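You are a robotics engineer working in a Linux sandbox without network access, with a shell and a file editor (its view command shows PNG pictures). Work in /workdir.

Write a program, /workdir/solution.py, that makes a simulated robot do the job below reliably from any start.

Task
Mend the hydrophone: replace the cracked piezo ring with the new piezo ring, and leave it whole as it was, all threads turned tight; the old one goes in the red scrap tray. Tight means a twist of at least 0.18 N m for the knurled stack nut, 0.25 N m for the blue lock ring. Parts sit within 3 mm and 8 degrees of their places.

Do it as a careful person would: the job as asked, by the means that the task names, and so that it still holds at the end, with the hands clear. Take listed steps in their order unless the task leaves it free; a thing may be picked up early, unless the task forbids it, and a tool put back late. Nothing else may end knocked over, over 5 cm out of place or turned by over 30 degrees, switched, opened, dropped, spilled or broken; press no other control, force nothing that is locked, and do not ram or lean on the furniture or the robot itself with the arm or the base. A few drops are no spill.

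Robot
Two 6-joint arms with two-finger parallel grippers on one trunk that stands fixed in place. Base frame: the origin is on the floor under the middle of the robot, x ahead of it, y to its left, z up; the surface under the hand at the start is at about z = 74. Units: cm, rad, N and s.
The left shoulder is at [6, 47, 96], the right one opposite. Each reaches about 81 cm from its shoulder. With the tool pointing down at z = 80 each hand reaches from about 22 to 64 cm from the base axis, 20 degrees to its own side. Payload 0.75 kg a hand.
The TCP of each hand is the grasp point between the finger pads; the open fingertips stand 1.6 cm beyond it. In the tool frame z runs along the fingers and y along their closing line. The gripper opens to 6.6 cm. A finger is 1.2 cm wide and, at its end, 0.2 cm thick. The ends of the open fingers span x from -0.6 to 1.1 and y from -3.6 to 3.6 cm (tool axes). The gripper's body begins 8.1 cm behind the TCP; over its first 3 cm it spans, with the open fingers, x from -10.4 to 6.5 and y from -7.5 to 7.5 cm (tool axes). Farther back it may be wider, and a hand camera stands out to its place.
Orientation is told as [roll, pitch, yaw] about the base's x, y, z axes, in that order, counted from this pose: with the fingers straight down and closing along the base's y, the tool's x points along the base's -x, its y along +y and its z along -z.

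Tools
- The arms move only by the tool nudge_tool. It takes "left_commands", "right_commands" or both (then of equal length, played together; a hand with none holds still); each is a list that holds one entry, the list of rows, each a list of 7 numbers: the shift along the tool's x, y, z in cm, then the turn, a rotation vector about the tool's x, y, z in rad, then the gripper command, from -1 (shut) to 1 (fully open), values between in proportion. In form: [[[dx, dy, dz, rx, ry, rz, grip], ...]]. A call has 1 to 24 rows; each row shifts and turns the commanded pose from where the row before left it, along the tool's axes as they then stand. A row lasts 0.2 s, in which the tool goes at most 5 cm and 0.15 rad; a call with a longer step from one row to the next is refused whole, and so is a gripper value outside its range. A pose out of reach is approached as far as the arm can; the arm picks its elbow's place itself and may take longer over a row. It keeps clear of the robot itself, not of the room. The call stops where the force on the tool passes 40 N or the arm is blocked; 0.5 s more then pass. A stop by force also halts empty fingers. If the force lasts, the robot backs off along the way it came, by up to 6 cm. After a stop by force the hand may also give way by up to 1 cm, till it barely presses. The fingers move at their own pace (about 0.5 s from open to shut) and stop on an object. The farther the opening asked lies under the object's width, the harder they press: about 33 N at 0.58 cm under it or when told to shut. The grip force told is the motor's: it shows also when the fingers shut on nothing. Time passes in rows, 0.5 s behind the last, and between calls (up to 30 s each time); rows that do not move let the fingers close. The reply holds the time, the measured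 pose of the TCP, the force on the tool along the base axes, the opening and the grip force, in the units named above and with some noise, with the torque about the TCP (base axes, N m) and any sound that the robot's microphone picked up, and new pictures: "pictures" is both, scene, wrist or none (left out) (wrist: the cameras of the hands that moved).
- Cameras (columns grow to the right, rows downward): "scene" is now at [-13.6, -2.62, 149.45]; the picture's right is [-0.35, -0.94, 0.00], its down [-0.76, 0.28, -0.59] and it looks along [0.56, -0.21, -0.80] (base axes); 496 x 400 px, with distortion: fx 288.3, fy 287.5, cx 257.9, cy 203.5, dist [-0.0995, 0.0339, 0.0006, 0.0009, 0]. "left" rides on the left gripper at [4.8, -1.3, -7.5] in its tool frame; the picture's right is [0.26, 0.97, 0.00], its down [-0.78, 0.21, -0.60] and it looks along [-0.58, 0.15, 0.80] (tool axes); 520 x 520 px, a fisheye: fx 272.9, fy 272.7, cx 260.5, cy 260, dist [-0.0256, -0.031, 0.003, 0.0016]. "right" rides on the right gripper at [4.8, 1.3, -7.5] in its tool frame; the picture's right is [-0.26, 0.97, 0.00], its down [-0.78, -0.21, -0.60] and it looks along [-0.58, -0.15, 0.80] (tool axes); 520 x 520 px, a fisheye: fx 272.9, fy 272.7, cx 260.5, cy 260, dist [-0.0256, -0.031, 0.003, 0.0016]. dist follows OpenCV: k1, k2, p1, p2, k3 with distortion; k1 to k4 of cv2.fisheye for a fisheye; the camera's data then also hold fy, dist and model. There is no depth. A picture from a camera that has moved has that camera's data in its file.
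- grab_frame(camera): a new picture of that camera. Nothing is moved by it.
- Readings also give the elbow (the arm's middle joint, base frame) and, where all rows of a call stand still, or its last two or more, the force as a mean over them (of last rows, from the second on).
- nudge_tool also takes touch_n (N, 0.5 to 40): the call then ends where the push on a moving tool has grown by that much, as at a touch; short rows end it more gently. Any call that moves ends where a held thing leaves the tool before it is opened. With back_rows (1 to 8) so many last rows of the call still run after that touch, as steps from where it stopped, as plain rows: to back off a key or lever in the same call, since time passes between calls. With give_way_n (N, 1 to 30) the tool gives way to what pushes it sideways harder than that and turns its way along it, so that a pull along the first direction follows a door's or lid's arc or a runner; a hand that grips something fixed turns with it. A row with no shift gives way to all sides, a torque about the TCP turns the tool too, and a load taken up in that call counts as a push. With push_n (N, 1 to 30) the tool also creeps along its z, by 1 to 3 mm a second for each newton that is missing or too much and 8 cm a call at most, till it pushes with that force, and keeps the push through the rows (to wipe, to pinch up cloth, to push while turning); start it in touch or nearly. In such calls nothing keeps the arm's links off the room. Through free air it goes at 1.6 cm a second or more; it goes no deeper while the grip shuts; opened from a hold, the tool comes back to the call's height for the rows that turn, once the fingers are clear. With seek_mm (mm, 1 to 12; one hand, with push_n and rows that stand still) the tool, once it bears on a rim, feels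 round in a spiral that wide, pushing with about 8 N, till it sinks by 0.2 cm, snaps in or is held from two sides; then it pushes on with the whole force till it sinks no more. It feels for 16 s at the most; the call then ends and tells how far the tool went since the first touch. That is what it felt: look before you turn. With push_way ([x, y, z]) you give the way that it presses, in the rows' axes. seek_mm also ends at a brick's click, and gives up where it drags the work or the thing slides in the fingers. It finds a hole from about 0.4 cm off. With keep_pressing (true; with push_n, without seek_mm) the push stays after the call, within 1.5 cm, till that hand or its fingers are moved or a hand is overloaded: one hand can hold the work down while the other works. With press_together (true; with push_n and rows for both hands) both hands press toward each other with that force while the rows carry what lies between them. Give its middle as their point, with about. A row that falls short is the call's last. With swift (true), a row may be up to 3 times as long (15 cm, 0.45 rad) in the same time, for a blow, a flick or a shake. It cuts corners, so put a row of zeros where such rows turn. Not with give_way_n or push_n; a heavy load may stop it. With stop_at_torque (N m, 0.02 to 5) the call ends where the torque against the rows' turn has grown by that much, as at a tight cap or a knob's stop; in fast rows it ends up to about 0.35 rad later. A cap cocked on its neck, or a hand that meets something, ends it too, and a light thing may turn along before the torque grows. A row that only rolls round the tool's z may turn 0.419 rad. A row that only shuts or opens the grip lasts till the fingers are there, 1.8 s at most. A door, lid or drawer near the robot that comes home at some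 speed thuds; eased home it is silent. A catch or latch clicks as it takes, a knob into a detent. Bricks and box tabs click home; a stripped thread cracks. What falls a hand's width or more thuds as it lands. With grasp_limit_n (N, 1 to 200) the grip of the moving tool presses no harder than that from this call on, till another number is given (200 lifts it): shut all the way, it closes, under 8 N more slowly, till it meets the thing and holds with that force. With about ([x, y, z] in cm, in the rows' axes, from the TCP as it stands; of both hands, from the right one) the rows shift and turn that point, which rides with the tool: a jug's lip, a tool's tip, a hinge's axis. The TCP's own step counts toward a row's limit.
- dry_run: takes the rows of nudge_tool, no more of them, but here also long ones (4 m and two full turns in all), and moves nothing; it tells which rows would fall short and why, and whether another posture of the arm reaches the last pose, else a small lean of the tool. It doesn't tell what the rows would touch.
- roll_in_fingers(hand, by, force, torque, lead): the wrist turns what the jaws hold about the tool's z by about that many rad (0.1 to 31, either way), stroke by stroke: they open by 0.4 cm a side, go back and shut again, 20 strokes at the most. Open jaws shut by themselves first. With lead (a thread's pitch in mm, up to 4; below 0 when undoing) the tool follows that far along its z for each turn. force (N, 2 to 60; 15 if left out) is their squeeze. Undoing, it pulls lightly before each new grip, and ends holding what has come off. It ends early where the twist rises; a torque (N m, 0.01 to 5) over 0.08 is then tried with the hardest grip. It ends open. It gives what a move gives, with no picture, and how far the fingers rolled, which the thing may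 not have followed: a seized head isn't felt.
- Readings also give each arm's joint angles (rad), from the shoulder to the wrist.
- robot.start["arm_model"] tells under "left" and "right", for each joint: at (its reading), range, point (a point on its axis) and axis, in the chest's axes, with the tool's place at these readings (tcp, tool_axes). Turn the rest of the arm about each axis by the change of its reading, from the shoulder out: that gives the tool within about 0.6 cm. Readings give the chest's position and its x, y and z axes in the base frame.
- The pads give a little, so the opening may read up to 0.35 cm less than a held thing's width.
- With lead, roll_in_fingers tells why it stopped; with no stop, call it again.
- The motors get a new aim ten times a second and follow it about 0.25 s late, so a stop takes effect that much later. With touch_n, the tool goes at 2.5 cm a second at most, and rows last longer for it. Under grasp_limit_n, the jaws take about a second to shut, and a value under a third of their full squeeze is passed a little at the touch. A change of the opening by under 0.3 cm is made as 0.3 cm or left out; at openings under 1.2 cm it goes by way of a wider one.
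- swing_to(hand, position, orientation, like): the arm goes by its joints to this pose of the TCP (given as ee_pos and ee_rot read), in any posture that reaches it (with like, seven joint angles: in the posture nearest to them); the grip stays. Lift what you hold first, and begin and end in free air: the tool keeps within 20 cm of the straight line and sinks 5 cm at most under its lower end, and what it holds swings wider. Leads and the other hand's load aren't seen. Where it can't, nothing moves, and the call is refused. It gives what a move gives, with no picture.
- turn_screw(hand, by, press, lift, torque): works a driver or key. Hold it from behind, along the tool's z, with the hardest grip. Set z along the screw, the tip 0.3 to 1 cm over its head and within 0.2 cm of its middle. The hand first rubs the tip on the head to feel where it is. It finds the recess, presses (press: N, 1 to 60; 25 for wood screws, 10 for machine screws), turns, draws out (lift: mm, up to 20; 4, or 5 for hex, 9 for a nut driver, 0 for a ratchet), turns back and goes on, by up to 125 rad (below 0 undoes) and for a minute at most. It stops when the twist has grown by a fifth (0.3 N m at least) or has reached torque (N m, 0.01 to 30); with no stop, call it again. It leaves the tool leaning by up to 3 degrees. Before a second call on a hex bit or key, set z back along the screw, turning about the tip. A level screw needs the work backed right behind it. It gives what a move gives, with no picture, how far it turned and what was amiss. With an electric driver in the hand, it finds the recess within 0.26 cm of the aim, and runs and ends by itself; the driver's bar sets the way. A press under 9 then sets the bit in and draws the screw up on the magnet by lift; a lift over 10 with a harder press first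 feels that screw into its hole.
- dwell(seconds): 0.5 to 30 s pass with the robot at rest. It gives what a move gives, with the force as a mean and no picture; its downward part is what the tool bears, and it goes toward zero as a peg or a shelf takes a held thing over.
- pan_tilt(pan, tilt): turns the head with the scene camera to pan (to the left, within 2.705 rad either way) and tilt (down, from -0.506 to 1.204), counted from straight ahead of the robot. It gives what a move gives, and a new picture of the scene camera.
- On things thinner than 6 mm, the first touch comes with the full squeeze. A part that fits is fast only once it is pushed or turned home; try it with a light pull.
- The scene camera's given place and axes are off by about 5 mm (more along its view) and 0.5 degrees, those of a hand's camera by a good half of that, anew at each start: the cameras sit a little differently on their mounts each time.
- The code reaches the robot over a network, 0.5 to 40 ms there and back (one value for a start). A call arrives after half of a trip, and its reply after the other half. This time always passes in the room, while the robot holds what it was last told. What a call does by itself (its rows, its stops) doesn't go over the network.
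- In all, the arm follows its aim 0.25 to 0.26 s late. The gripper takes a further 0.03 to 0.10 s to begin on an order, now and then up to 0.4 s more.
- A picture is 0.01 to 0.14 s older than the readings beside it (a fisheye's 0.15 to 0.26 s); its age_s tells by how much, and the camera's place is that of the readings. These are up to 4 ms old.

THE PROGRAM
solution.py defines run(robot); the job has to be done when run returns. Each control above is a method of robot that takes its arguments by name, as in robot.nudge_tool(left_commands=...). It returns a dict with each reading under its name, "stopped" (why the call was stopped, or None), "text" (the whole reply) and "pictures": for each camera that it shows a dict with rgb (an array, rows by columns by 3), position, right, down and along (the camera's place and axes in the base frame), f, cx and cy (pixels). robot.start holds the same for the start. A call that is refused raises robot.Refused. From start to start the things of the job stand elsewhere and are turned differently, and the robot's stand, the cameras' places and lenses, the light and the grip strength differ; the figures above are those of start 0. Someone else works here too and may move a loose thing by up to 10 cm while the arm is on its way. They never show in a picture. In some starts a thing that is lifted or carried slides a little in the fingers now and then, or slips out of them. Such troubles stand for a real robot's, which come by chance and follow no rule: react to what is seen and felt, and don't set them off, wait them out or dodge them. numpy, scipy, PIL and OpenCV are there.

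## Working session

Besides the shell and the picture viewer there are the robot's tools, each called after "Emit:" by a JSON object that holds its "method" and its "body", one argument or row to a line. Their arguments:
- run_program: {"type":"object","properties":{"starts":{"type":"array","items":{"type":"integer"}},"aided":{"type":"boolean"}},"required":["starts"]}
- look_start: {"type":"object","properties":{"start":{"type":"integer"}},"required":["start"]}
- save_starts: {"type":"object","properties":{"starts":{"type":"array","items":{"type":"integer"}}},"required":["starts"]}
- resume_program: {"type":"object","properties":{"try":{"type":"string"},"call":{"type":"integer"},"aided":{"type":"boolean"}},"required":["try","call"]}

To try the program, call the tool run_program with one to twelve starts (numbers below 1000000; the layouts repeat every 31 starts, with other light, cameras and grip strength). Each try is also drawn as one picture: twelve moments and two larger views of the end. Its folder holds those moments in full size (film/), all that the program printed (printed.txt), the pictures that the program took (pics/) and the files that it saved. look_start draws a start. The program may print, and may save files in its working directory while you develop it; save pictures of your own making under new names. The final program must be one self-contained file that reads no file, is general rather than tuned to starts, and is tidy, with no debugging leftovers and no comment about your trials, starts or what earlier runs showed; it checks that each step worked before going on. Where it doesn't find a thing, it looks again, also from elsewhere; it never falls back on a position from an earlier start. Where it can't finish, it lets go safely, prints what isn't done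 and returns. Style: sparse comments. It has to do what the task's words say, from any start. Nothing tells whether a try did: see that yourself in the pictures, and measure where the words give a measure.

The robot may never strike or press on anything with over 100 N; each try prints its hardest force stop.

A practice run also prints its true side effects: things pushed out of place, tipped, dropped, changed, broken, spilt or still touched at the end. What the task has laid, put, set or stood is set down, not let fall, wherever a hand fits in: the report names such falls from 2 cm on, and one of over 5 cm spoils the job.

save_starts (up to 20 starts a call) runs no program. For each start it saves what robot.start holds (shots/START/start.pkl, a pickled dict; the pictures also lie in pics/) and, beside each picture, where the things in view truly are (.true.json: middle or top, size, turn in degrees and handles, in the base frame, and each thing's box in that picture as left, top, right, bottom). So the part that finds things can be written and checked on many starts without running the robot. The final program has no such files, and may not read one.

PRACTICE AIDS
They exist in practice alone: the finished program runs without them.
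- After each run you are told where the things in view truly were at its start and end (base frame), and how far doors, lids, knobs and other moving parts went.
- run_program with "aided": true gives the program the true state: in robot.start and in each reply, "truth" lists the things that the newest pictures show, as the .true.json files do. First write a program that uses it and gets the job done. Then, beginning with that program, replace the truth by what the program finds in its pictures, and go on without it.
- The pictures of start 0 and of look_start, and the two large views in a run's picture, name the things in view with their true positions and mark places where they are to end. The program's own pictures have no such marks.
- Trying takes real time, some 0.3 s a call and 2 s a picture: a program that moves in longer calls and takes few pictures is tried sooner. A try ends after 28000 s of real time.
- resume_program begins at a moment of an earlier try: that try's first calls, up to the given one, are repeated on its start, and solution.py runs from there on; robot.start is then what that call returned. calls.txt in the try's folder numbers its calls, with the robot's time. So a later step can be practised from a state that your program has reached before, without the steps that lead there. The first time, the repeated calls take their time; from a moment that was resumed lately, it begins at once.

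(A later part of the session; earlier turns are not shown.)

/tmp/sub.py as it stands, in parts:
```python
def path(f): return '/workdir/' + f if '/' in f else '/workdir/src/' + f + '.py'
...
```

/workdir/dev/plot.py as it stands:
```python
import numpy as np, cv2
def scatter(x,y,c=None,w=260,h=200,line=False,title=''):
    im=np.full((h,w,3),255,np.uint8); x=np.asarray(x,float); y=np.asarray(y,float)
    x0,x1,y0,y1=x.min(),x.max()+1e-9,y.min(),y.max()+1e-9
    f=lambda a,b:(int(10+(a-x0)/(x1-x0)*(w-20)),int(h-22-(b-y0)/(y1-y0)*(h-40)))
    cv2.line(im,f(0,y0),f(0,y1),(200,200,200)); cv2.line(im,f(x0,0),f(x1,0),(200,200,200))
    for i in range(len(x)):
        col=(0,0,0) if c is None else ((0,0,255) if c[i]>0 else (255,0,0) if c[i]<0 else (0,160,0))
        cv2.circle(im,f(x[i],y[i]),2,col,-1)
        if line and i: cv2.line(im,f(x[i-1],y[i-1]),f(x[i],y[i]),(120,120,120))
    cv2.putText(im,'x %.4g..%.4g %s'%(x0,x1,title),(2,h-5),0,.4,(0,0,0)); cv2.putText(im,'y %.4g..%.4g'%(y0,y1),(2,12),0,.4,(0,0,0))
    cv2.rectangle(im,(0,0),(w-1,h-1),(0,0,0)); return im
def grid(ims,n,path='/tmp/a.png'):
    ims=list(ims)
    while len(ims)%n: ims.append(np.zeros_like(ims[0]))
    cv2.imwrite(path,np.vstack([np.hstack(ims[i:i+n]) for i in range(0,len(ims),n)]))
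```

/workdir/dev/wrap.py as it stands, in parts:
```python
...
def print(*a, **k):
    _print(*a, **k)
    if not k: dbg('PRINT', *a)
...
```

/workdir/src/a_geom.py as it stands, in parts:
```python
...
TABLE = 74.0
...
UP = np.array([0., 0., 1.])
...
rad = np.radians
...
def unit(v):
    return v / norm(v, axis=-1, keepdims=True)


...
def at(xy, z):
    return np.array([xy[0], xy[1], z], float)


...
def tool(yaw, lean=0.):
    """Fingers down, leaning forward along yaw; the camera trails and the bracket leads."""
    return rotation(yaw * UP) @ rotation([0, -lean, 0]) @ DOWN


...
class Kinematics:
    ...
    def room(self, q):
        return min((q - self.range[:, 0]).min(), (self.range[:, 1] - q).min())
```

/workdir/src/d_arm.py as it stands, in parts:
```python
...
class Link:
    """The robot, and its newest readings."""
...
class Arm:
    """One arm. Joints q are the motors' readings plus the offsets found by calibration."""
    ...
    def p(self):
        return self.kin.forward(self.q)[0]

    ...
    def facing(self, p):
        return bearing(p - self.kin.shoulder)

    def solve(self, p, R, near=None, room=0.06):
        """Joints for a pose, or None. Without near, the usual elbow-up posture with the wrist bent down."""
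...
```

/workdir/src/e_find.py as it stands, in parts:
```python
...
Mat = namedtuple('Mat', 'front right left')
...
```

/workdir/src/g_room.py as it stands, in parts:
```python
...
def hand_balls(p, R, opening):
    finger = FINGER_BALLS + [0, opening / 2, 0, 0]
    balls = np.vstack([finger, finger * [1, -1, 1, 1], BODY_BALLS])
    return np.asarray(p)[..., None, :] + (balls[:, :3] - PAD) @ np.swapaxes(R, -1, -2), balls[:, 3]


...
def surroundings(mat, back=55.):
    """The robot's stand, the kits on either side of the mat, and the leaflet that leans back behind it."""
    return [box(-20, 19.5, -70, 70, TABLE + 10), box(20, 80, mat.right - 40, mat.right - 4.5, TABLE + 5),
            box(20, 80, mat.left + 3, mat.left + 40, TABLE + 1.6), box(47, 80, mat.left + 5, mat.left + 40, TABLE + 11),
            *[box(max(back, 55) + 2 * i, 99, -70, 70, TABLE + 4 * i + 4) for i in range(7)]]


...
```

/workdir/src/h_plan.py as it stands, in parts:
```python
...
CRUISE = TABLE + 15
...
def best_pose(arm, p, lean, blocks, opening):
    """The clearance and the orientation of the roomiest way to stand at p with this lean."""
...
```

Emit:
{"method": "run_program", "body": {
  "starts": [20,21,22,23,24,25,26,27,28,29,30]
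}}

```text
start 20: the program ran to its end; ended at 185 s after 123 calls; force stops 0; side effects: none; picture: runs/046_start20/film.png
truly, at the start (base frame, cm): hydrophone body middle [35.4, -7.3, 79.5], turned -89.0 degrees; piezo ring middle [62.4, -3.4, 74.7], turned 62.0 degrees; yellow guard cage middle [34.6, -7.3, 82.7], turned -89.0 degrees; black hydrophone cap middle [34.6, -7.3, 82.3], turned -89.0 degrees; blue lock ring middle [34.6, -7.3, 78.9], turned -89.0 degrees; red scrap tray top [51.8, 10.4, 74.4], turned 21.0 degrees; red scrap tray middle [51.8, 10.4, 75.2], turned 21.0 degrees; yellow jack plug middle [33.1, 26.9, 74.7], turned 177.0 degrees; red jack plug middle [36.8, 26.9, 74.7], turned 177.0 degrees; white jack plug middle [29.4, 26.9, 74.7], turned 177.0 degrees; blue jack plug middle [40.5, 26.9, 74.7], turned 177.0 degrees; green jack plug middle [44.2, 26.9, 74.7], turned 177.0 degrees; microphone foot middle [38.1, -42.9, 76.4], turned -105.0 degrees; microphone foot middle [45.1, -42.9, 76.4], turned -65.0 degrees; microphone foot middle [31.1, -42.9, 76.4], turned -80.0 degrees; pink piezo washer middle [38.1, -51.1, 74.4], turned -90.0 degrees
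truly, at the end (base frame, cm): hydrophone body middle [35.4, -7.3, 79.5], turned -89.0 degrees; piezo ring middle [62.4, -3.4, 74.7], turned 62.0 degrees; yellow guard cage middle [34.6, -7.3, 82.7], turned -89.0 degrees; black hydrophone cap middle [34.6, -7.3, 82.3], turned -89.0 degrees; blue lock ring middle [34.6, -7.3, 78.9], turned -89.0 degrees; red scrap tray top [51.8, 10.4, 74.4], turned 21.0 degrees; microphone foot middle [31.1, -42.9, 76.4], turned -80.0 degrees; microphone foot middle [38.1, -42.9, 76.4], turned -105.0 degrees; white jack plug middle [29.4, 26.9, 74.7], turned 177.0 degrees; yellow jack plug middle [33.1, 26.9, 74.7], turned 177.0 degrees; pink piezo washer middle [31.1, -51.1, 74.4], turned -90.0 degrees; red jack plug middle [36.8, 26.9, 74.7], turned 177.0 degrees; pink piezo washer middle [38.1, -51.1, 74.4], turned -90.0 degrees; microphone foot middle [45.1, -42.9, 76.4], turned -65.0 degrees; blue jack plug middle [40.5, 26.9, 74.7], turned 177.0 degrees; green jack plug middle [44.2, 26.9, 74.7], turned 177.0 degrees
Trying again: the new piezo ring is out of reach.
Trying again: the new piezo ring is out of reach.
Trying again: the new piezo ring is out of reach.
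Trying again: the new piezo ring is out of reach.
Trying again: the new piezo ring is out of reach.
Stopped: the new piezo ring is out of reach.
Not done: the new piezo ring is not fitted; the hydrophone is not closed and tight; the cracked ring is not in the scrap tray.

start 21: the program ran to its end; ended at 1030 s after 527 calls; force stops 0; side effects: none; picture: runs/046_start21/film.png
truly, at the start (base frame, cm): hydrophone body middle [38.0, 21.0, 79.5], turned -110.0 degrees; piezo ring middle [38.2, 12.6, 74.7], turned 49.0 degrees; yellow guard cage middle [37.3, 21.2, 82.7], turned -110.0 degrees; black hydrophone cap middle [37.3, 21.2, 82.3], turned -110.0 degrees; blue lock ring middle [37.3, 21.2, 78.9], turned -110.0 degrees; red scrap tray top [44.4, -11.1, 74.4], turned -131.0 degrees; green jack plug middle [44.2, 31.9, 74.7], turned 177.0 degrees; blue jack plug middle [40.5, 31.9, 74.7], turned 177.0 degrees; red jack plug middle [36.8, 31.9, 74.7], turned 177.0 degrees; yellow jack plug middle [33.1, 31.9, 74.7], turned 177.0 degrees; red scrap tray middle [44.4, -11.1, 75.2], turned -131.0 degrees; white jack plug middle [29.4, 31.9, 74.7], turned 177.0 degrees; patch chart middle [76.4, 55.5, 87.3], turned -90.0 degrees
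truly, at the end (base frame, cm): hydrophone body middle [37.4, 20.7, 79.5], turned -110.0 degrees; yellow guard cage middle [36.7, 21.0, 82.7], turned -135.0 degrees; black hydrophone cap middle [36.7, 21.0, 82.3], turned -134.0 degrees; blue lock ring middle [36.7, 21.0, 78.9], turned -32.0 degrees; cracked piezo ring middle [44.9, -11.3, 75.1], turned 104.0 degrees; red scrap tray top [44.4, -11.1, 74.4], turned -131.0 degrees; microphone foot middle [31.1, -37.8, 76.4], turned -80.0 degrees; microphone foot middle [38.1, -37.8, 76.4], turned -105.0 degrees; pink piezo washer middle [31.1, -46.0, 74.4], turned -90.0 degrees; white jack plug middle [29.4, 31.9, 74.7], turned 177.0 degrees; pink piezo washer middle [38.1, -46.0, 74.4], turned -90.0 degrees; yellow jack plug middle [33.1, 31.9, 74.7], turned 177.0 degrees; red jack plug middle [36.8, 31.9, 74.7], turned 177.0 degrees; microphone foot middle [45.1, -37.8, 76.4], turned -65.0 degrees; blue jack plug middle [40.5, 31.9, 74.7], turned 177.0 degrees; black weight middle [31.1, -54.2, 74.5], turned -90.0 degrees
The hydrophone is mended.

start 22: the program ran to its end; ended at 1052 s after 565 calls; force stops 0; side effects: none; picture: runs/046_start22/film.png
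truly, at the start (base frame, cm): hydrophone body middle [42.4, 4.4, 79.5], turned -122.0 degrees; piezo ring middle [55.3, 5.2, 74.7], turned 37.0 degrees; yellow guard cage middle [41.7, 4.8, 82.7], turned -122.0 degrees; black hydrophone cap middle [41.7, 4.8, 82.3], turned -122.0 degrees; blue lock ring middle [41.7, 4.8, 78.9], turned -122.0 degrees; red scrap tray top [45.3, -8.7, 74.4], turned -127.0 degrees; red scrap tray middle [45.3, -8.7, 75.2], turned -127.0 degrees; yellow jack plug middle [33.1, 21.9, 74.7], turned 177.0 degrees; white jack plug middle [29.4, 21.9, 74.7], turned 177.0 degrees; red jack plug middle [36.8, 21.9, 74.7], turned 177.0 degrees; blue jack plug middle [40.5, 21.9, 74.7], turned 177.0 degrees; green jack plug middle [44.2, 21.9, 74.7], turned 177.0 degrees; microphone foot middle [38.1, -47.8, 76.4], turned -105.0 degrees; microphone foot middle [45.1, -47.8, 76.4], turned -65.0 degrees; microphone foot middle [31.1, -47.8, 76.4], turned -80.0 degrees; hydrophone leaflet middle [79.4, -2.0, 87.3], turned -92.0 degrees
truly, at the end (base frame, cm): hydrophone body middle [41.9, 4.4, 79.5], turned -130.0 degrees; piezo ring middle [41.3, 4.8, 80.2], turned -122.0 degrees; brass electrode middle [41.3, 4.8, 81.3], turned 140.0 degrees; piezo ring middle [41.4, 4.9, 82.4], turned -146.0 degrees; green insulator middle [41.4, 4.9, 83.6], turned -146.0 degrees; yellow guard cage middle [41.2, 4.9, 82.7], turned -104.0 degrees; knurled stack nut middle [41.3, 4.8, 84.5], turned -20.0 degrees; black hydrophone cap middle [41.3, 4.8, 82.3], turned -102.0 degrees; blue lock ring middle [41.3, 4.8, 78.9], turned -17.0 degrees; cracked piezo ring middle [45.3, -8.5, 75.1], turned 15.0 degrees; red scrap tray top [45.4, -8.6, 74.4], turned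 -127.0 degrees; microphone foot middle [31.1, -47.8, 76.4], turned -80.0 degrees; microphone foot middle [38.1, -47.8, 76.4], turned -105.0 degrees; microphone foot middle [45.1, -47.8, 76.4], turned -65.0 degrees; pink piezo washer middle [31.1, -56.0, 74.4], turned -90.0 degrees; pink piezo washer middle [38.1, -56.0, 74.4], turned -90.0 degrees
The hydrophone is mended.

start 23: the program ran to its end; ended at 1017 s after 565 calls; force stops 0; side effects: none; picture: runs/046_start23/film.png
truly, at the start (base frame, cm): hydrophone body middle [43.7, -10.3, 79.5], turned -61.0 degrees; piezo ring middle [55.4, 14.6, 74.7], turned 93.0 degrees; yellow guard cage middle [43.0, -10.7, 82.7], turned -61.0 degrees; black hydrophone cap middle [43.0, -10.7, 82.3], turned -61.0 degrees; blue lock ring middle [43.0, -10.7, 78.9], turned -61.0 degrees; red scrap tray top [56.6, 4.2, 74.4], turned -160.0 degrees; white jack plug middle [34.4, 31.9, 74.7], turned 177.0 degrees; yellow jack plug middle [38.1, 31.9, 74.7], turned 177.0 degrees; red scrap tray middle [56.6, 4.2, 75.2], turned -160.0 degrees; red jack plug middle [41.8, 31.9, 74.7], turned 177.0 degrees; blue jack plug middle [45.5, 31.9, 74.7], turned 177.0 degrees; green jack plug middle [49.2, 31.9, 74.7], turned 177.0 degrees; microphone foot middle [36.1, -37.9, 76.4], turned -80.0 degrees; microphone foot middle [43.1, -37.9, 76.4], turned -105.0 degrees; microphone foot middle [50.1, -37.9, 76.4], turned -65.0 degrees
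truly, at the end (base frame, cm): hydrophone body middle [42.9, -10.6, 79.5], turned -59.0 degrees; yellow guard cage middle [42.2, -11.0, 82.7], turned -49.0 degrees; black hydrophone cap middle [42.2, -11.0, 82.3], turned -39.0 degrees; blue lock ring middle [42.2, -11.0, 78.9], turned 17.0 degrees; cracked piezo ring middle [57.0, 3.6, 75.1], turned -82.0 degrees; red scrap tray top [56.6, 4.2, 74.4], turned -160.0 degrees; microphone foot middle [36.1, -37.9, 76.4], turned -80.0 degrees; pink piezo washer middle [36.1, -46.1, 74.4], turned -90.0 degrees; white jack plug middle [34.4, 31.9, 74.7], turned 177.0 degrees; microphone foot middle [43.1, -37.9, 76.4], turned -105.0 degrees; yellow jack plug middle [38.1, 31.9, 74.7], turned 177.0 degrees; pink piezo washer middle [43.1, -46.1, 74.4], turned -90.0 degrees; black weight middle [36.1, -54.3, 74.5], turned -90.0 degrees; red jack plug middle [41.8, 31.9, 74.7], turned 177.0 degrees; blue jack plug middle [45.5, 31.9, 74.7], turned 177.0 degrees; brass weight middle [43.1, -54.3, 74.5], turned -90.0 degrees
Trying again: the right hand lost its load at [33.7 -7.2 95.7].
The hydrophone is mended.

start 24: the program ran to its end; ended at 1161 s after 631 calls; force stops 0; side effects: none; picture: runs/046_start24/film.png
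truly, at the start (base frame, cm): hydrophone body middle [41.5, 13.0, 79.5], turned -60.0 degrees; piezo ring middle [50.4, 18.5, 74.7], turned 127.0 degrees; yellow guard cage middle [40.8, 12.6, 82.7], turned -60.0 degrees; black hydrophone cap middle [40.8, 12.6, 82.3], turned -60.0 degrees; blue lock ring middle [40.8, 12.6, 78.9], turned -60.0 degrees; red scrap tray top [49.8, -1.0, 74.4], turned 37.0 degrees; red scrap tray middle [49.8, -1.0, 75.2], turned 37.0 degrees; yellow jack plug middle [33.1, 26.9, 74.7], turned 177.0 degrees; red jack plug middle [36.8, 26.9, 74.7], turned 177.0 degrees; white jack plug middle [29.4, 26.9, 74.7], turned 177.0 degrees; blue jack plug middle [40.5, 26.9, 74.7], turned 177.0 degrees; green jack plug middle [44.2, 26.9, 74.7], turned 177.0 degrees
truly, at the end (base frame, cm): hydrophone body middle [40.8, 11.6, 79.5], turned -63.0 degrees; yellow guard cage middle [40.1, 11.2, 82.7], turned -19.0 degrees; black hydrophone cap middle [40.1, 11.3, 82.3], turned 100.0 degrees; blue lock ring middle [40.1, 11.3, 78.9], turned 65.0 degrees; cracked piezo ring middle [49.9, -0.4, 75.1], turned -75.0 degrees; red scrap tray top [49.8, -1.0, 74.4], turned 37.0 degrees; microphone foot middle [31.1, -42.8, 76.4], turned -80.0 degrees; microphone foot middle [38.1, -42.8, 76.4], turned -105.0 degrees; pink piezo washer middle [31.1, -51.0, 74.4], turned -90.0 degrees; white jack plug middle [29.4, 26.9, 74.7], turned 177.0 degrees; pink piezo washer middle [38.1, -51.0, 74.4], turned -90.0 degrees; yellow jack plug middle [33.1, 26.9, 74.7], turned 177.0 degrees; microphone foot middle [45.1, -42.8, 76.4], turned -65.0 degrees; red jack plug middle [36.8, 26.9, 74.7], turned 177.0 degrees; blue jack plug middle [40.5, 26.9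, 74.7], turned 177.0 degrees; pink piezo washer middle [45.1, -51.0, 74.4], turned -90.0 degrees
The hydrophone is mended.

start 25: the program ran to its end; ended at 918 s after 498 calls; force stops 0; side effects: none; picture: runs/046_start25/film.png
truly, at the start (base frame, cm): hydrophone body middle [34.7, -4.8, 79.5], turned -169.0 degrees; piezo ring middle [46.1, -16.5, 74.7], turned 94.0 degrees; yellow guard cage middle [34.5, -4.1, 82.7], turned -169.0 degrees; black hydrophone cap middle [34.5, -4.1, 82.3], turned -169.0 degrees; blue lock ring middle [34.5, -4.1, 78.9], turned -169.0 degrees; red scrap tray top [53.7, -2.2, 74.4], turned 74.0 degrees; yellow jack plug middle [33.1, 26.9, 74.7], turned 177.0 degrees; red jack plug middle [36.8, 26.9, 74.7], turned 177.0 degrees; white jack plug middle [29.4, 26.9, 74.7], turned 177.0 degrees; blue jack plug middle [40.5, 26.9, 74.7], turned 177.0 degrees; green jack plug middle [44.2, 26.9, 74.7], turned 177.0 degrees; red scrap tray middle [53.7, -2.2, 75.2], turned 74.0 degrees; microphone foot middle [38.1, -42.9, 76.4], turned -105.0 degrees; microphone foot middle [31.1, -42.9, 76.4], turned -80.0 degrees; microphone foot middle [45.1, -42.9, 76.4], turned -65.0 degrees; pink piezo washer middle [38.1, -51.1, 74.4], turned -90.0 degrees
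truly, at the end (base frame, cm): hydrophone body middle [34.9, -5.6, 79.5], turned -172.0 degrees; piezo ring middle [34.7, -4.9, 80.2], turned 51.0 degrees; brass electrode middle [34.8, -4.9, 81.3], turned 174.0 degrees; piezo ring middle [34.8, -4.9, 82.4], turned -150.0 degrees; green insulator middle [34.8, -4.9, 83.6], turned 150.0 degrees; yellow guard cage middle [34.8, -4.9, 82.7], turned -153.0 degrees; black hydrophone cap middle [34.8, -4.9, 82.3], turned -144.0 degrees; blue lock ring middle [34.8, -4.9, 78.9], turned -73.0 degrees; cracked piezo ring middle [54.0, -1.5, 75.1], turned -40.0 degrees; red scrap tray top [53.7, -2.2, 74.4], turned 74.0 degrees; microphone foot middle [31.1, -42.9, 76.4], turned -80.0 degrees; microphone foot middle [38.1, -42.9, 76.4], turned -105.0 degrees; pink piezo washer middle [31.1, -51.1, 74.4], turned -90.0 degrees; white jack plug middle [29.4, 26.9, 74.7], turned 177.0 degrees; yellow jack plug middle [33.1, 26.9, 74.7], turned 177.0 degrees; red jack plug middle [36.8, 26.9, 74.7], turned 177.0 degrees
The hydrophone is mended.

start 26: the program ran to its end; ended at 1026 s after 546 calls; force stops 0; side effects: none; picture: runs/046_start26/film.png
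truly, at the start (base frame, cm): hydrophone body middle [42.9, -1.0, 79.5], turned -136.0 degrees; piezo ring middle [48.0, -16.5, 74.7], turned 95.0 degrees; yellow guard cage middle [42.4, -0.4, 82.7], turned -136.0 degrees; black hydrophone cap middle [42.4, -0.4, 82.3], turned -136.0 degrees; blue lock ring middle [42.4, -0.4, 78.9], turned -136.0 degrees; red scrap tray top [54.9, 4.9, 74.4], turned -88.0 degrees; yellow jack plug middle [33.1, 26.9, 74.7], turned 177.0 degrees; white jack plug middle [29.4, 26.9, 74.7], turned 177.0 degrees; red jack plug middle [36.8, 26.9, 74.7], turned 177.0 degrees; blue jack plug middle [40.5, 26.9, 74.7], turned 177.0 degrees; green jack plug middle [44.2, 26.9, 74.7], turned 177.0 degrees; red scrap tray middle [54.9, 4.9, 75.2], turned -88.0 degrees; microphone foot middle [31.1, -42.9, 76.4], turned -80.0 degrees; microphone foot middle [38.1, -42.9, 76.4], turned -105.0 degrees; microphone foot middle [45.1, -42.9, 76.4], turned -65.0 degrees
truly, at the end (base frame, cm): hydrophone body middle [42.4, -1.0, 79.5], turned -140.0 degrees; yellow guard cage middle [41.9, -0.4, 82.7], turned -113.0 degrees; black hydrophone cap middle [41.9, -0.4, 82.3], turned -120.0 degrees; blue lock ring middle [41.9, -0.4, 78.9], turned -23.0 degrees; cracked piezo ring middle [55.1, 4.3, 75.1], turned 24.0 degrees; red scrap tray top [54.9, 4.9, 74.4], turned -88.0 degrees; microphone foot middle [31.1, -42.9, 76.4], turned -80.0 degrees; microphone foot middle [38.1, -42.9, 76.4], turned -105.0 degrees; pink piezo washer middle [31.1, -51.1, 74.4], turned -90.0 degrees; white jack plug middle [29.4, 26.9, 74.7], turned 177.0 degrees; yellow jack plug middle [33.1, 26.9, 74.7], turned 177.0 degrees; pink piezo washer middle [38.1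, -51.1, 74.4], turned -90.0 degrees; red jack plug middle [36.8, 26.9, 74.7], turned 177.0 degrees; microphone foot middle [45.1, -42.9, 76.4], turned -65.0 degrees; blue jack plug middle [40.5, 26.9, 74.7], turned 177.0 degrees; green jack plug middle [44.2, 26.9, 74.7], turned 177.0 degrees
The hydrophone is mended.

start 27: the program ran to its end; ended at 1356 s after 685 calls; force stops 0; side effects: none; picture: runs/046_start27/film.png
truly, at the start (base frame, cm): hydrophone body middle [47.4, -8.2, 79.5], turned -83.0 degrees; piezo ring middle [56.8, 4.4, 74.7], turned -18.0 degrees; yellow guard cage middle [46.6, -8.3, 82.7], turned -83.0 degrees; black hydrophone cap middle [46.6, -8.3, 82.3], turned -83.0 degrees; blue lock ring middle [46.6, -8.3, 78.9], turned -83.0 degrees; red scrap tray top [44.0, 10.8, 74.4], turned -46.0 degrees; microphone foot middle [38.1, -37.9, 76.4], turned -105.0 degrees; microphone foot middle [31.1, -37.9, 76.4], turned -80.0 degrees; microphone foot middle [45.1, -37.9, 76.4], turned -65.0 degrees; red scrap tray middle [44.0, 10.8, 75.2], turned -46.0 degrees; pink piezo washer middle [38.1, -46.1, 74.4], turned -90.0 degrees; pink piezo washer middle [31.1, -46.1, 74.4], turned -90.0 degrees; pink piezo washer middle [45.1, -46.1, 74.4], turned -90.0 degrees; white jack plug middle [29.4, 31.9, 74.7], turned 177.0 degrees; yellow jack plug middle [33.1, 31.9, 74.7], turned 177.0 degrees; red jack plug middle [36.8, 31.9, 74.7], turned 177.0 degrees
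truly, at the end (base frame, cm): hydrophone body middle [46.5, -7.5, 79.5], turned -84.0 degrees; yellow guard cage middle [45.8, -7.6, 82.7], turned -39.0 degrees; black hydrophone cap middle [45.8, -7.6, 82.3], turned -56.0 degrees; blue lock ring middle [45.8, -7.6, 78.9], turned 43.0 degrees; cracked piezo ring middle [43.8, 11.2, 75.1], turned 34.0 degrees; red scrap tray top [44.0, 10.8, 74.4], turned -46.0 degrees; microphone foot middle [31.1, -37.9, 76.4], turned -80.0 degrees; white jack plug middle [29.4, 31.9, 74.7], turned 177.0 degrees; microphone foot middle [38.1, -37.9, 76.4], turned -105.0 degrees; yellow jack plug middle [33.1, 31.9, 74.7], turned 177.0 degrees; pink piezo washer middle [31.1, -46.1, 74.4], turned -90.0 degrees; red jack plug middle [36.8, 31.9, 74.7], turned 177.0 degrees; pink piezo washer middle [38.1, -46.1, 74.4], turned -90.0 degrees; blue jack plug middle [40.5, 31.9, 74.7], turned 177.0 degrees; microphone foot middle [45.1, -37.9, 76.4], turned -65.0 degrees; black weight middle [31.1, -54.3, 74.5], turned -90.0 degrees
Trying again: the left fingers do not come to rest at [58.1  4.6 74.8].
The hydrophone is mended.

start 28: the program ran to its end; ended at 953 s after 525 calls; force stops 0; side effects: none; picture: runs/046_start28/film.png
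truly, at the start (base frame, cm): hydrophone body middle [44.8, -16.3, 79.5], turned -129.0 degrees; piezo ring middle [54.1, -4.7, 74.7], turned 104.0 degrees; yellow guard cage middle [44.2, -15.8, 82.7], turned -129.0 degrees; black hydrophone cap middle [44.2, -15.8, 82.3], turned -129.0 degrees; blue lock ring middle [44.2, -15.8, 78.9], turned -129.0 degrees; red scrap tray top [49.6, 14.7, 74.4], turned 171.0 degrees; red scrap tray middle [49.6, 14.7, 75.2], turned 171.0 degrees; yellow jack plug middle [33.1, 26.9, 74.7], turned 177.0 degrees; red jack plug middle [36.8, 26.9, 74.7], turned 177.0 degrees; white jack plug middle [29.4, 26.9, 74.7], turned 177.0 degrees; blue jack plug middle [40.5, 26.9, 74.7], turned 177.0 degrees; green jack plug middle [44.2, 26.9, 74.7], turned 177.0 degrees; microphone foot middle [31.1, -42.8, 76.4], turned -80.0 degrees; microphone foot middle [38.1, -42.8, 76.4], turned -105.0 degrees; microphone foot middle [45.1, -42.8, 76.4], turned -65.0 degrees; pink piezo washer middle [31.1, -51.0, 74.4], turned -90.0 degrees
truly, at the end (base frame, cm): hydrophone body middle [44.1, -15.3, 79.5], turned -128.0 degrees; yellow guard cage middle [43.5, -14.8, 82.7], turned -99.0 degrees; black hydrophone cap middle [43.5, -14.8, 82.3], turned -92.0 degrees; blue lock ring middle [43.5, -14.8, 78.9], turned 3.0 degrees; cracked piezo ring middle [49.9, 14.5, 75.1], turned 131.0 degrees; red scrap tray top [49.6, 14.7, 74.4], turned 171.0 degrees; microphone foot middle [31.1, -42.8, 76.4], turned -80.0 degrees; microphone foot middle [38.1, -42.8, 76.4], turned -105.0 degrees; pink piezo washer middle [31.1, -51.0, 74.4], turned -90.0 degrees; white jack plug middle [29.4, 26.9, 74.7], turned 177.0 degrees; pink piezo washer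 middle [38.1, -51.0, 74.4], turned -90.0 degrees; yellow jack plug middle [33.1, 26.9, 74.7], turned 177.0 degrees; microphone foot middle [45.1, -42.8, 76.4], turned -65.0 degrees; red jack plug middle [36.8, 26.9, 74.7], turned 177.0 degrees; blue jack plug middle [40.5, 26.9, 74.7], turned 177.0 degrees; pink piezo washer middle [45.1, -51.0, 74.4], turned -90.0 degrees
The hydrophone is mended.

start 29: the program ran to its end; ended at 992 s after 527 calls; force stops 0; side effects: none; picture: runs/046_start29/film.png
truly, at the start (base frame, cm): hydrophone body middle [45.3, -12.6, 79.5], turned -136.0 degrees; piezo ring middle [59.8, 13.3, 74.7], turned -147.0 degrees; yellow guard cage middle [44.8, -12.1, 82.7], turned -136.0 degrees; black hydrophone cap middle [44.8, -12.1, 82.3], turned -136.0 degrees; blue lock ring middle [44.8, -12.1, 78.9], turned -136.0 degrees; red scrap tray top [53.8, 2.9, 74.4], turned 97.0 degrees; microphone foot middle [45.1, -37.9, 76.4], turned -65.0 degrees; microphone foot middle [38.1, -37.9, 76.4], turned -105.0 degrees; red scrap tray middle [53.8, 2.9, 75.2], turned 97.0 degrees; pink piezo washer middle [45.1, -46.1, 74.4], turned -90.0 degrees; microphone foot middle [31.1, -37.9, 76.4], turned -80.0 degrees; pink piezo washer middle [38.1, -46.1, 74.4], turned -90.0 degrees; pink piezo washer middle [31.1, -46.1, 74.4], turned -90.0 degrees; purple weight middle [45.1, -54.3, 74.5], turned -90.0 degrees; brass weight middle [38.1, -54.3, 74.5], turned -90.0 degrees; red jack plug middle [36.8, 31.9, 74.7], turned 177.0 degrees
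truly, at the end (base frame, cm): hydrophone body middle [44.2, -11.7, 79.5], turned -138.0 degrees; yellow guard cage middle [43.7, -11.1, 82.7], turned -109.0 degrees; black hydrophone cap middle [43.7, -11.2, 82.3], turned -109.0 degrees; blue lock ring middle [43.7, -11.2, 78.9], turned -33.0 degrees; cracked piezo ring middle [54.5, 3.1, 75.1], turned -133.0 degrees; red scrap tray top [53.8, 2.9, 74.4], turned 97.0 degrees; microphone foot middle [31.1, -37.9, 76.4], turned -80.0 degrees; microphone foot middle [38.1, -37.9, 76.4], turned -105.0 degrees; white jack plug middle [29.4, 31.9, 74.7], turned 177.0 degrees; pink piezo washer middle [31.1, -46.1, 74.4], turned -90.0 degrees; yellow jack plug middle [33.1, 31.9, 74.7], turned 177.0 degrees; red jack plug middle [36.8, 31.9, 74.7], turned 177.0 degrees; pink piezo washer middle [38.1, -46.1, 74.4], turned -90.0 degrees; blue jack plug middle [40.5, 31.9, 74.7], turned 177.0 degrees; black weight middle [31.1, -54.3, 74.5], turned -90.0 degrees; microphone foot middle [45.1, -37.9, 76.4], turned -65.0 degrees
The hydrophone is mended.

start 30: the program ran to its end; ended at 1371 s after 733 calls; force stops 0; side effects: none; picture: runs/046_start30/film.png
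truly, at the start (base frame, cm): hydrophone body middle [48.7, 12.3, 79.5], turned -42.0 degrees; piezo ring middle [54.2, 22.8, 74.7], turned -117.0 degrees; yellow guard cage middle [48.2, 11.7, 82.7], turned -42.0 degrees; black hydrophone cap middle [48.2, 11.7, 82.3], turned -42.0 degrees; blue lock ring middle [48.2, 11.7, 78.9], turned -42.0 degrees; red scrap tray top [61.6, 9.1, 74.4], turned -90.0 degrees; yellow jack plug middle [38.1, 31.9, 74.7], turned 177.0 degrees; white jack plug middle [34.4, 31.9, 74.7], turned 177.0 degrees; red jack plug middle [41.8, 31.9, 74.7], turned 177.0 degrees; blue jack plug middle [45.5, 31.9, 74.7], turned 177.0 degrees; green jack plug middle [49.2, 31.9, 74.7], turned 177.0 degrees; microphone foot middle [36.1, -37.9, 76.4], turned -80.0 degrees; microphone foot middle [43.1, -37.9, 76.4], turned -105.0 degrees
truly, at the end (base frame, cm): hydrophone body middle [47.3, 12.0, 79.5], turned -37.0 degrees; yellow guard cage middle [46.8, 11.4, 82.7], turned -12.0 degrees; black hydrophone cap middle [46.8, 11.4, 82.3], turned 3.0 degrees; blue lock ring middle [46.8, 11.4, 78.9], turned 86.0 degrees; cracked piezo ring middle [62.2, 8.4, 75.1], turned 174.0 degrees; red scrap tray top [61.6, 9.1, 74.4], turned -90.0 degrees; microphone foot middle [36.1, -37.9, 76.4], turned -80.0 degrees; white jack plug middle [34.4, 31.9, 74.7], turned 177.0 degrees; pink piezo washer middle [36.1, -46.1, 74.4], turned -90.0 degrees; yellow jack plug middle [38.1, 31.9, 74.7], turned 177.0 degrees; microphone foot middle [43.1, -37.9, 76.4], turned -105.0 degrees; red jack plug middle [41.8, 31.9, 74.7], turned 177.0 degrees; pink piezo washer middle [43.1, -46.1, 74.4], turned -90.0 degrees; black weight middle [36.1, -54.3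, 74.5], turned -90.0 degrees; blue jack plug middle [45.5, 31.9, 74.7], turned 177.0 degrees; brass weight middle [43.1, -54.3, 74.5], turned -90.0 degrees
Trying again: the right hand lost its load at [35.8  5.9 86.6].
Trying again: the right hand lost its load at [36.9  4.9 87.5].
Trying again: the left hand was stopped at [63.1  9.3 87.1]: out of reach.
The hydrophone is mended.
```

```bash
cd /workdir; cp solution.py old/solution_046.py; cat src/g_room.py src/h_plan.py; ls runs/046_start21 runs/046_start21/film; tail -5 runs/046_start20/calls.txt | cut -c1-200
```

```text
# The hand as balls (x, y, z, radius) in the tool's frame; a finger's y counts from its inner face.
FINGER_BALLS = np.array([(0.4, 0.1, 1.2, 0.55), (0.3, 0.3, 0.3, 0.85), (0.2, 0.6, -1, 1.35), (0.1, 1, -2.6, 1.9),
                         (0.2, 1.5, -4.6, 2.4), (0.5, 1.6, -6.3, 2.6)])
BODY_BALLS = np.array([*[(0, y, -9.6, 2.2) for y in (-5.5, -2, 2, 5.5)], (4.4, 0, -8.6, 2.5), (-4.5, 0, -11, 2.6),
                       (-9.2, 0, -11.2, 2.7), (0, 0, -13, 4), (0, 0, -17, 4), (0, 0, -21, 4.5)])


def hand_balls(p, R, opening):
    finger = FINGER_BALLS + [0, opening / 2, 0, 0]
    balls = np.vstack([finger, finger * [1, -1, 1, 1], BODY_BALLS])
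    return np.asarray(p)[..., None, :] + (balls[:, :3] - PAD) @ np.swapaxes(R, -1, -2), balls[:, 3]


# What is in the way is a list of upright blocks: x, y, half length, half width, angle, rounding, top.
def post(xy, radius, top):
    return [xy[0], xy[1], 0, 0, 0, radius, top]


def box(x0, x1, y0, y1, top):
    return [(x0 + x1) / 2, (y0 + y1) / 2, (x1 - x0) / 2, (y1 - y0) / 2, 0, 0, top]


def tray_block(tray):
    return [*tray.middle[:2], *TRAY_HALF, tray.angle, 0, TABLE + TRAY_HEIGHT]


def tray_walls(tray):
    (a, b), top = TRAY_HALF, TABLE + TRAY_HEIGHT
    return [[*(tray.middle + d * heading(tray.angle + turn))[:2], 0.15, length, tray.angle + turn, 0, top]
            for d, length, turn in ((a, b, 0), (b, a, np.pi / 2), (a, b, np.pi), (b, a, -np.pi / 2))]


def body_blocks(foot, gland=None, stack=None):
    """The hydrophone: whole, or with what is left of its stack."""
    stub = post(foot, 4.2, TABLE + 2.9) if gland is None else post(foot + 3.3 * heading(gland), 0.9, TABLE + 2.9)
    if stack is None or stack and stack[-1].height > 2:
        return [stub, post(foot, 2.8, TABLE + 5.6), post(foot, 2.2, TABLE + WHOLE.top)]
    return [stub, post(foot, 2.6, TABLE + 4.8), post(foot, 1.5, TABLE + stack_top(stack)),
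            post(foot, 0.4, TABLE + STUD_TOP)]


def hand_blocks(p, R, opening):
    return [post(c, r, c[2] + r) for c, r in zip(*hand_balls(p, R, opening))]


def surroundings(mat, back=55.):
    """The robot's stand, the kits on either side of the mat, and the leaflet that leans back behind it."""
    return [box(-20, 19.5, -70, 70, TABLE + 10), box(20, 80, mat.right - 40, mat.right - 4.5, TABLE + 5),
            box(20, 80, mat.left + 3, mat.left + 40, TABLE + 1.6), box(47, 80, mat.left + 5, mat.left + 40, TABLE + 11),
            *[box(max(back, 55) + 2 * i, 99, -70, 70, TABLE + 4 * i + 4) for i in range(7)]]


def clearance(centres, radii, blocks):
    """The least distance from a set of balls (the last axis but one) to the blocks."""
    x, y, length, width, angle, rounding, top = np.array(blocks, float).T
    dx, dy, above = centres[..., :1] - x, centres[..., 1:2] - y, centres[..., 2:] - top
    u = np.abs(dx * np.cos(angle) + dy * np.sin(angle)) - length
    v = np.abs(dy * np.cos(angle) - dx * np.sin(angle)) - width
    side = np.hypot(np.maximum(u, 0), np.maximum(v, 0)) - rounding
    return (np.where(above > 0, np.hypot(np.maximum(side, 0), above), side).min(-1) - radii).min(-1)


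LEANS = rad([0, 8, 15, 22, 29, 35, 42, 50])
HOLD_LEAN = rad(46)
CRUISE = TABLE + 15
HAND_OPENING, HOLD_OPENING = 4.4, 3.3
# The room to spare, and the holder's angle to the line from its shoulder, that are tried in turn.
HOLD_CHOICES = [(2., 36), (1.5, 36), (1., 36), (1., 48), (1., 24), (0.6, 36), (1., 60), (0.6, 48), (0.6, 24), (0.6, 60)]
Plan = namedtuple('Plan', 'worker holder mover station heading route spots margin')


def best_pose(arm, p, lean, blocks, opening):
    """The clearance and the orientation of the roomiest way to stand at p with this lean."""
    swings = rad(np.arange(-150, 151, 7.5))
    poses = np.array([tool(arm.facing(p) + swing, lean) for swing in swings])
    room = clearance(*hand_balls(p, poses, opening), blocks)
    for i in np.argsort((0.1 + lean) * np.abs(swings) - np.minimum(room, 2)):
        if room[i] > 0 and arm.reaches(p, poses[i], CRUISE + p[2] - TABLE):
            return room[i], poses[i]
    return -1., None


def best_poses(arms, points, blocks, opening=HAND_OPENING):
    """The arm, and an orientation for each point, to take a thing from one to the next with the same lean."""
    best = (0., None, None)
    for arm in arms:
        for lean in LEANS:
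            if max(gap(p, arm.kin.shoulder) for p in points) < 58 + 22 * np.sin(lean):
                rooms, poses = zip(*[best_pose(arm, p, lean, blocks, opening) for p in points])
                if min(rooms) > 1.2:
                    return arm, poses
                if min(rooms) > best[0] + 0.1 * bool(best[1]):
                    best = min(rooms), arm, poses
    return best[1:]


def hold_pose(foot, way, back=0.):
    """Where the holder pinches the cable gland, which points at it."""
    R = flipped(way, HOLD_LEAN)
    return foot - 3.5 * heading(way) + 1.75 * UP - back * R[:, 2], R


def drag_route(arm, start, goal, blocks, margin=1.):
    """A short and roomy way for the hydrophone, straight or with one bend, that keeps its gland off the blocks."""
    bends = (start + goal) / 2 + np.array([(x, y, 0) for x in range(-14, 15, 2) for y in range(-14, 15, 2)])
    bends = bends[norm((bends - arm.kin.shoulder)[:, :2], axis=1) < max(64, gap(start, arm.kin.shoulder))]
    room = clearance(np.r_[np.linspace(start, bends, 12), np.linspace(bends, goal, 12)].swapaxes(0, 1), 4.2, blocks)
    cost = np.hypot(norm(bends - start, axis=1), norm(bends - goal, axis=1)) - 4 * np.minimum(room, 2.5)
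    clear = room > min(margin, clearance(start[None], 4.2, blocks) - 0.1)
    return clear.any() and [start, bends[clear][cost[clear].argmin()], goal]


def parking(worker, station, way, mat, blocks, margin, edge):
    """Places for two tall and six small parts that the upright hand can get at, or None."""
    places = np.array([at((x, y), TABLE) for x in np.arange(26, 53, 1.25) for y in np.arange(-46, 30, 1.25)])
    places = places[over_mat(mat, places, edge) & (norm(places - station, axis=1) < 26)
                    & (unit(places - station + 1e-6) @ heading(way) > -0.6)]
    places = places[clearance(places[:, None], 3, blocks) > margin]
    distance = norm((places - worker.kin.shoulder)[:, :2], axis=1)
    poses = np.array([tool(worker.facing(station) + swing) for swing in rad(np.arange(-135, 136, 22.5))])
    balls = hand_balls(places[:, None] + 0.3 * UP, poses, HAND_OPENING)
    room = clearance(*balls, blocks)
    for way_out in np.arange(8) * np.pi / 4:
        free, spots = room, []
        for radius, height, apart in [(2.9, 7.8, 7.), (1.9, 7., 6.)] + [(1.4, 1.4, 4.5 + margin / 2)] * 6:
            usable = np.flatnonzero((free.max(1) > margin) & (distance > 33) & (distance < 56 - (height > 2)))
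            if not len(usable):
                break
            spots.append(places[usable[np.argmax(places[usable] @ heading(way_out + 0.2))]])
            free = np.minimum(free, clearance(*balls, [post(spots[-1], radius, TABLE + height)]))
            free = np.where(norm(places - spots[-1], axis=1, keepdims=True) < apart, -1, free)
        else:
            return spots
    return None


def make_plan(arms, mat, foot, tray, ring):
    """Choose the arms' roles, where the hydrophone is worked on, and where its parts are laid out."""
    fixed = surroundings(mat) + [tray_block(tray)]
    loose = [tray_block(tray), post(ring, 1.4, TABLE + 1.4), box(0, mat.front, -70, 70, TABLE + 1)]
    stations = np.array([at((x, y), TABLE) for x in np.arange(29, 54) for y in np.arange(-34, 24)])
    picker, poses = best_poses(arms, [ring + 0.4 * UP], surroundings(mat, ring[0] + 3) + tray_walls(tray))
    if not picker:
        raise Trouble('the new piezo ring is out of reach')
    picking, choices = hand_balls(ring + 0.4 * UP, poses[0], HAND_OPENING), []
    for station in stations[over_mat(mat, stations, 4.5)]:
        worker, holder = sorted(arms, key=lambda arm: gap(station, arm.kin.shoulder))
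        stretch = {arm: max(gap(p, arm.kin.shoulder) for p in (foot, station)) for arm in arms}
        mover = min(arms, key=lambda arm: stretch[arm] + 4 * (arm is holder))
        if 40 < gap(station, worker.kin.shoulder) < 54.5 and gap(station, holder.kin.shoulder) < 72:
            cramped = station[0] > 50 or gap(station, holder.kin.shoulder) > 69
            cramped += clearance(*picking, body_blocks(station)) < 1
            cost = gap(station, foot) + max(0, stretch[mover] - 57) + 10 * cramped
            choices += [(cost, worker, holder, mover, station)] * int(stretch[mover] < 67)
    for margin, swing in HOLD_CHOICES:
        for _, worker, holder, mover, station in sorted(choices, key=lambda choice: choice[0]):
            roomy = clearance(station[None], 4.2, loose) > margin
            route = roomy and drag_route(mover, foot, station, loose, margin / 2)
            for way in holder.facing(station) + rad([swing, -swing]) if route else ():
                hand = [hold_pose(station, way + turn, back) for turn in (-0.1, 0.1) for back in (0, 4)]
                if min(clearance(*hand_balls(p, R, HOLD_OPENING), fixed) for p, R in hand) < margin / 2:
                    continue
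                if np.cos(way - worker.facing(station)) > 0.7 or not all(holder.reaches(p, R) for p, R in hand):
                    continue
                blocks = fixed + body_blocks(station) + [loose[1]] + hand_blocks(*hold_pose(station, way), 1.2)
                spots_within = partial(parking, worker, station, way, mat, blocks, margin)
                if spots_within(2 + margin):
                    spots = next(filter(None, map(spots_within, (9, 7, 5.5, 2 + margin))))
                    return Plan(worker, holder, mover, station, way, route, spots, margin)
    raise Trouble('there is no room to work on the hydrophone')
runs/046_start21:
calls.txt
film
film.png
pics
printed.txt
solution.py

runs/046_start21/film:
00_0s.png
01_47s.png
02_84s.png
03_126s.png
04_186s.png
05_267s.png
06_331s.png
07_457s.png
08_633s.png
09_790s.png
10_924s.png
11_1030s.png
119 179.7 s nudge_tool
120 180.4 s nudge_tool
121 181.2 s nudge_tool
122 181.9 s nudge_tool
123 184.8 s nudge_tool
```

View /workdir/runs/046_start20/film.png

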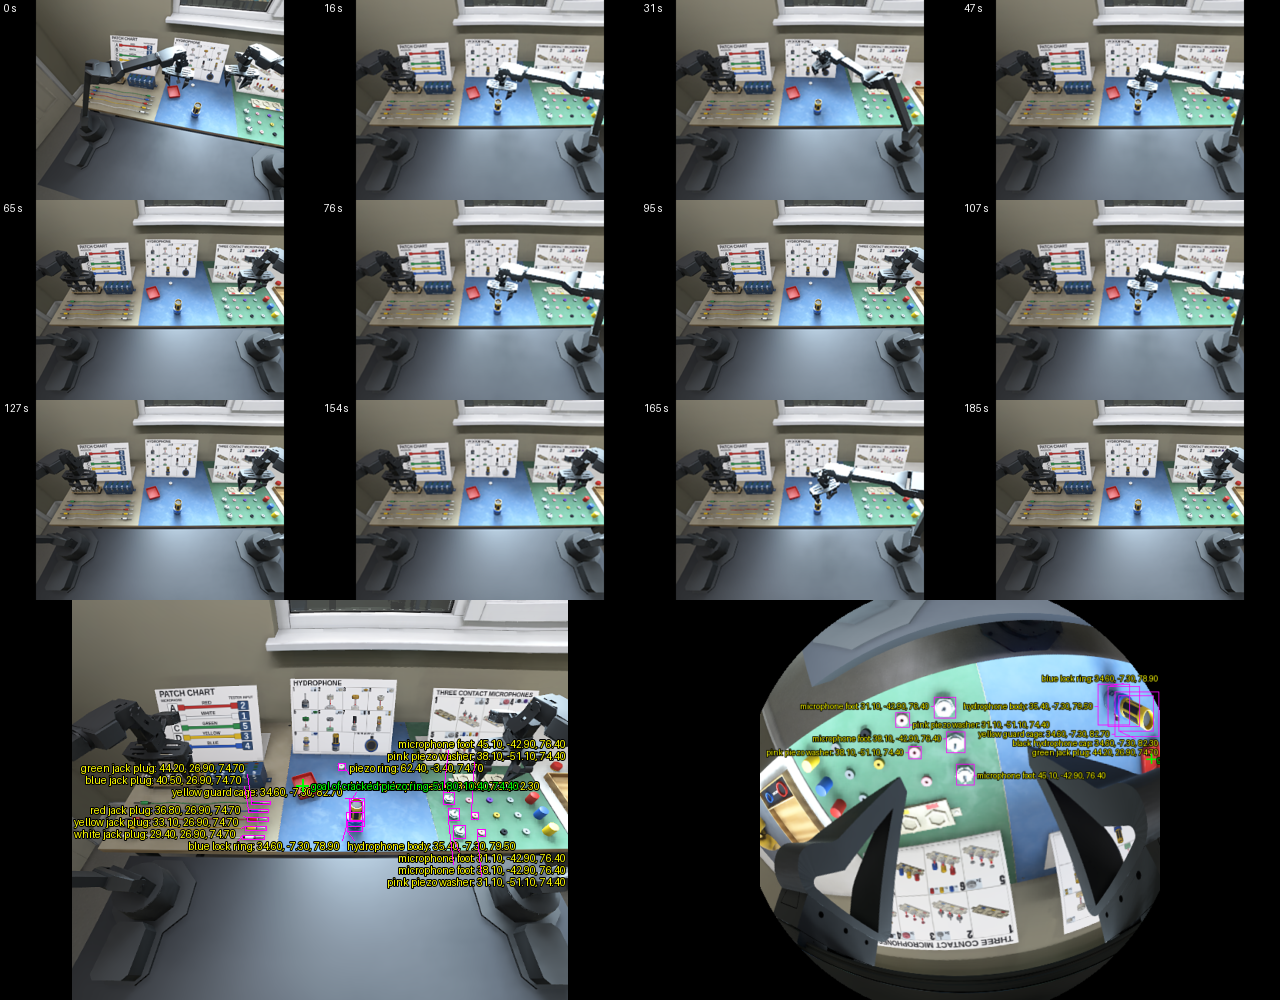

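```bash
cd /workdir/dev; cat > /tmp/r1.py <<'E'
import sys; sys.path.insert(0,'/workdir/dev')
from lib import *
S=start(5)
class Rb:
    start=S
L=Link(Rb); arm=Arm(L,'right'); print(arm.kin.range.round(2), arm.kin.shoulder)
for d in (69.5,70.5,71.3,72.3,73.3):
  ring=at(arm.kin.shoulder+d*unit(at((56.4,43.6),0)),TABLE); p=ring+.55*UP
  print('d',d,ring)
  for lean in rad([35,42,50,57,64]):
    R=tool(arm.facing(p),lean); out=[]
    for z in (p[2],p[2]+4.5,CRUISE+.5):
        q=arm.solve(at(p,z),R,room=-1); out.append(None if q is None else (q[[2,4]].round(2),round(arm.kin.room(q),2)))
    c,r=hand_balls(p,R,4.4)
    print('  ',round(np.degrees(lean)),out,'room %.1f'%best_pose(arm,p,lean,surroundings(Mat(24,-36,22),ring[0]+3),4.4)[0],'low %.1f'%((c[12:,2]-r[12:]).min()-TABLE), 'fing', (c[:6,2]-r[:6]-TABLE).round(1))
E
python /tmp/r1.py
```

```text
[[-3.05  3.05]
 [-1.82  1.22]
 [ 0.03  3.11]
 [-3.05  3.05]
 [-1.83  2.2 ]
 [-3.05  3.05]] [  6.029 -46.998  95.99 ]
d 69.5 [61.015 -4.491 74.   ]
   35 [(array([0.83, 0.58]), np.float64(0.1)), (array([0.84, 0.65]), np.float64(0.18)), (array([0.71, 0.89]), np.float64(0.3))] room -1.0 low 4.1 fing [0.3 0.8 1.4 2.2 3.3 4.3]
   42 [(array([1.01, 0.33]), np.float64(0.16)), (array([1.03, 0.4 ]), np.float64(0.25)), (array([0.96, 0.63]), np.float64(0.4))] room 1.8 low 2.9 fing [0.3 0.7 1.2 2.  2.9 3.7]
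   50 [None, None, (array([1.15, 0.36]), np.float64(0.46))] room 2.2 low 1.5 fing [0.2 0.6 1.  1.6 2.3 2.9]
   57 [None, None, None] room 1.9 low 0.2 fing [0.2 0.5 0.8 1.2 1.7 2.1]
   64 [None, None, None] room 1.9 low -1.1 fing [0.1 0.3 0.5 0.7 1.  1.3]
d 70.5 [61.806 -3.879 74.   ]
   35 [(array([0.72, 0.64]), np.float64(0.04)), (array([0.73, 0.71]), np.float64(0.13)), (array([0.57, 0.97]), np.float64(0.22))] room -1.0 low 4.1 fing [0.3 0.8 1.4 2.2 3.3 4.3]
   42 [(array([0.93, 0.38]), np.float64(0.12)), (array([0.95, 0.45]), np.float64(0.21)), (array([0.87, 0.67]), np.float64(0.35))] room -1.0 low 2.9 fing [0.3 0.7 1.2 2.  2.9 3.7]
   50 [None, None, (array([1.08, 0.39]), np.float64(0.43))] room 1.9 low 1.5 fing [0.2 0.6 1.  1.6 2.3 2.9]
   57 [None, None, None] room 1.9 low 0.2 fing [0.2 0.5 0.8 1.2 1.7 2.1]
   64 [None, None, None] room -1.0 low -1.1 fing [0.1 0.3 0.5 0.7 1.  1.3]
d 71.3 [62.439 -3.39  74.   ]
   35 [(array([0.6, 0.7]), np.float64(-0.01)), (array([0.62, 0.76]), np.float64(0.07)), (array([0.38, 1.06]), np.float64(0.13))] room -1.0 low 4.1 fing [0.3 0.8 1.4 2.2 3.3 4.3]
   42 [(array([0.85, 0.42]), np.float64(0.08)), (array([0.87, 0.49]), np.float64(0.17)), (array([0.78, 0.71]), np.float64(0.31))] room -1.0 low 2.9 fing [0.3 0.7 1.2 2.  2.9 3.7]
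   50 [None, None, (array([1.02, 0.42]), np.float64(0.39))] room -1.0 low 1.5 fing [0.2 0.6 1.  1.6 2.3 2.9]
   57 [None, None, None] room -1.0 low 0.2 fing [0.2 0.5 0.8 1.2 1.7 2.1]
   64 [None, None, None] room -1.0 low -1.1 fing [0.1 0.3 0.5 0.7 1.  1.3]
d 72.3 [63.23  -2.778 74.   ]
   35 [(array([0.37, 0.81]), np.float64(-0.12)), (array([0.41, 0.87]), np.float64(-0.03)), None] room -1.0 low 4.1 fing [0.3 0.8 1.4 2.2 3.3 4.3]
   42 [(array([0.74, 0.48]), np.float64(0.03)), (array([0.76, 0.54]), np.float64(0.12)), (array([0.66, 0.77]), np.float64(0.24))] room -1.0 low 2.9 fing [0.3 0.7 1.2 2.  2.9 3.7]
   50 [None, (array([0.97, 0.26]), np.float64(0.18)), (array([0.93, 0.46]), np.float64(0.35))] room -1.0 low 1.5 fing [0.2 0.6 1.  1.6 2.3 2.9]
   57 [None, None, None] room -1.0 low 0.2 fing [0.2 0.5 0.8 1.2 1.7 2.1]
   64 [None, None, None] room -1.0 low -1.1 fing [0.1 0.3 0.5 0.7 1.  1.3]
d 73.3 [64.021 -2.167 74.   ]
   35 [None, None, None] room -1.0 low 4.1 fing [0.3 0.8 1.4 2.2 3.3 4.3]
   42 [(array([0.6 , 0.55]), np.float64(-0.04)), (array([0.63, 0.61]), np.float64(0.05)), (array([0.48, 0.86]), np.float64(0.15))] room -1.0 low 2.9 fing [0.3 0.7 1.2 2.  2.9 3.7]
   50 [None, (array([0.88, 0.31]), np.float64(0.14)), (array([0.83, 0.51]), np.float64(0.3))] room -1.0 low 1.5 fing [0.2 0.6 1.  1.6 2.3 2.9]
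   57 [None, None, (array([1.01, 0.27]), np.float64(0.35))] room -1.0 low 0.2 fing [0.2 0.5 0.8 1.2 1.7 2.1]
   64 [None, None, None] room -1.0 low -1.1 fing [0.1 0.3 0.5 0.7 1.  1.3]
```

Emit:
{"method": "save_starts", "body": {
  "starts": [20,30]
}}

```text
shots/20: start.pkl, pics/000_scene.true.json, pics/000_right.true.json, pics/000_left.true.json
shots/30: start.pkl, pics/000_scene.true.json, pics/000_right.true.json, pics/000_left.true.json
```

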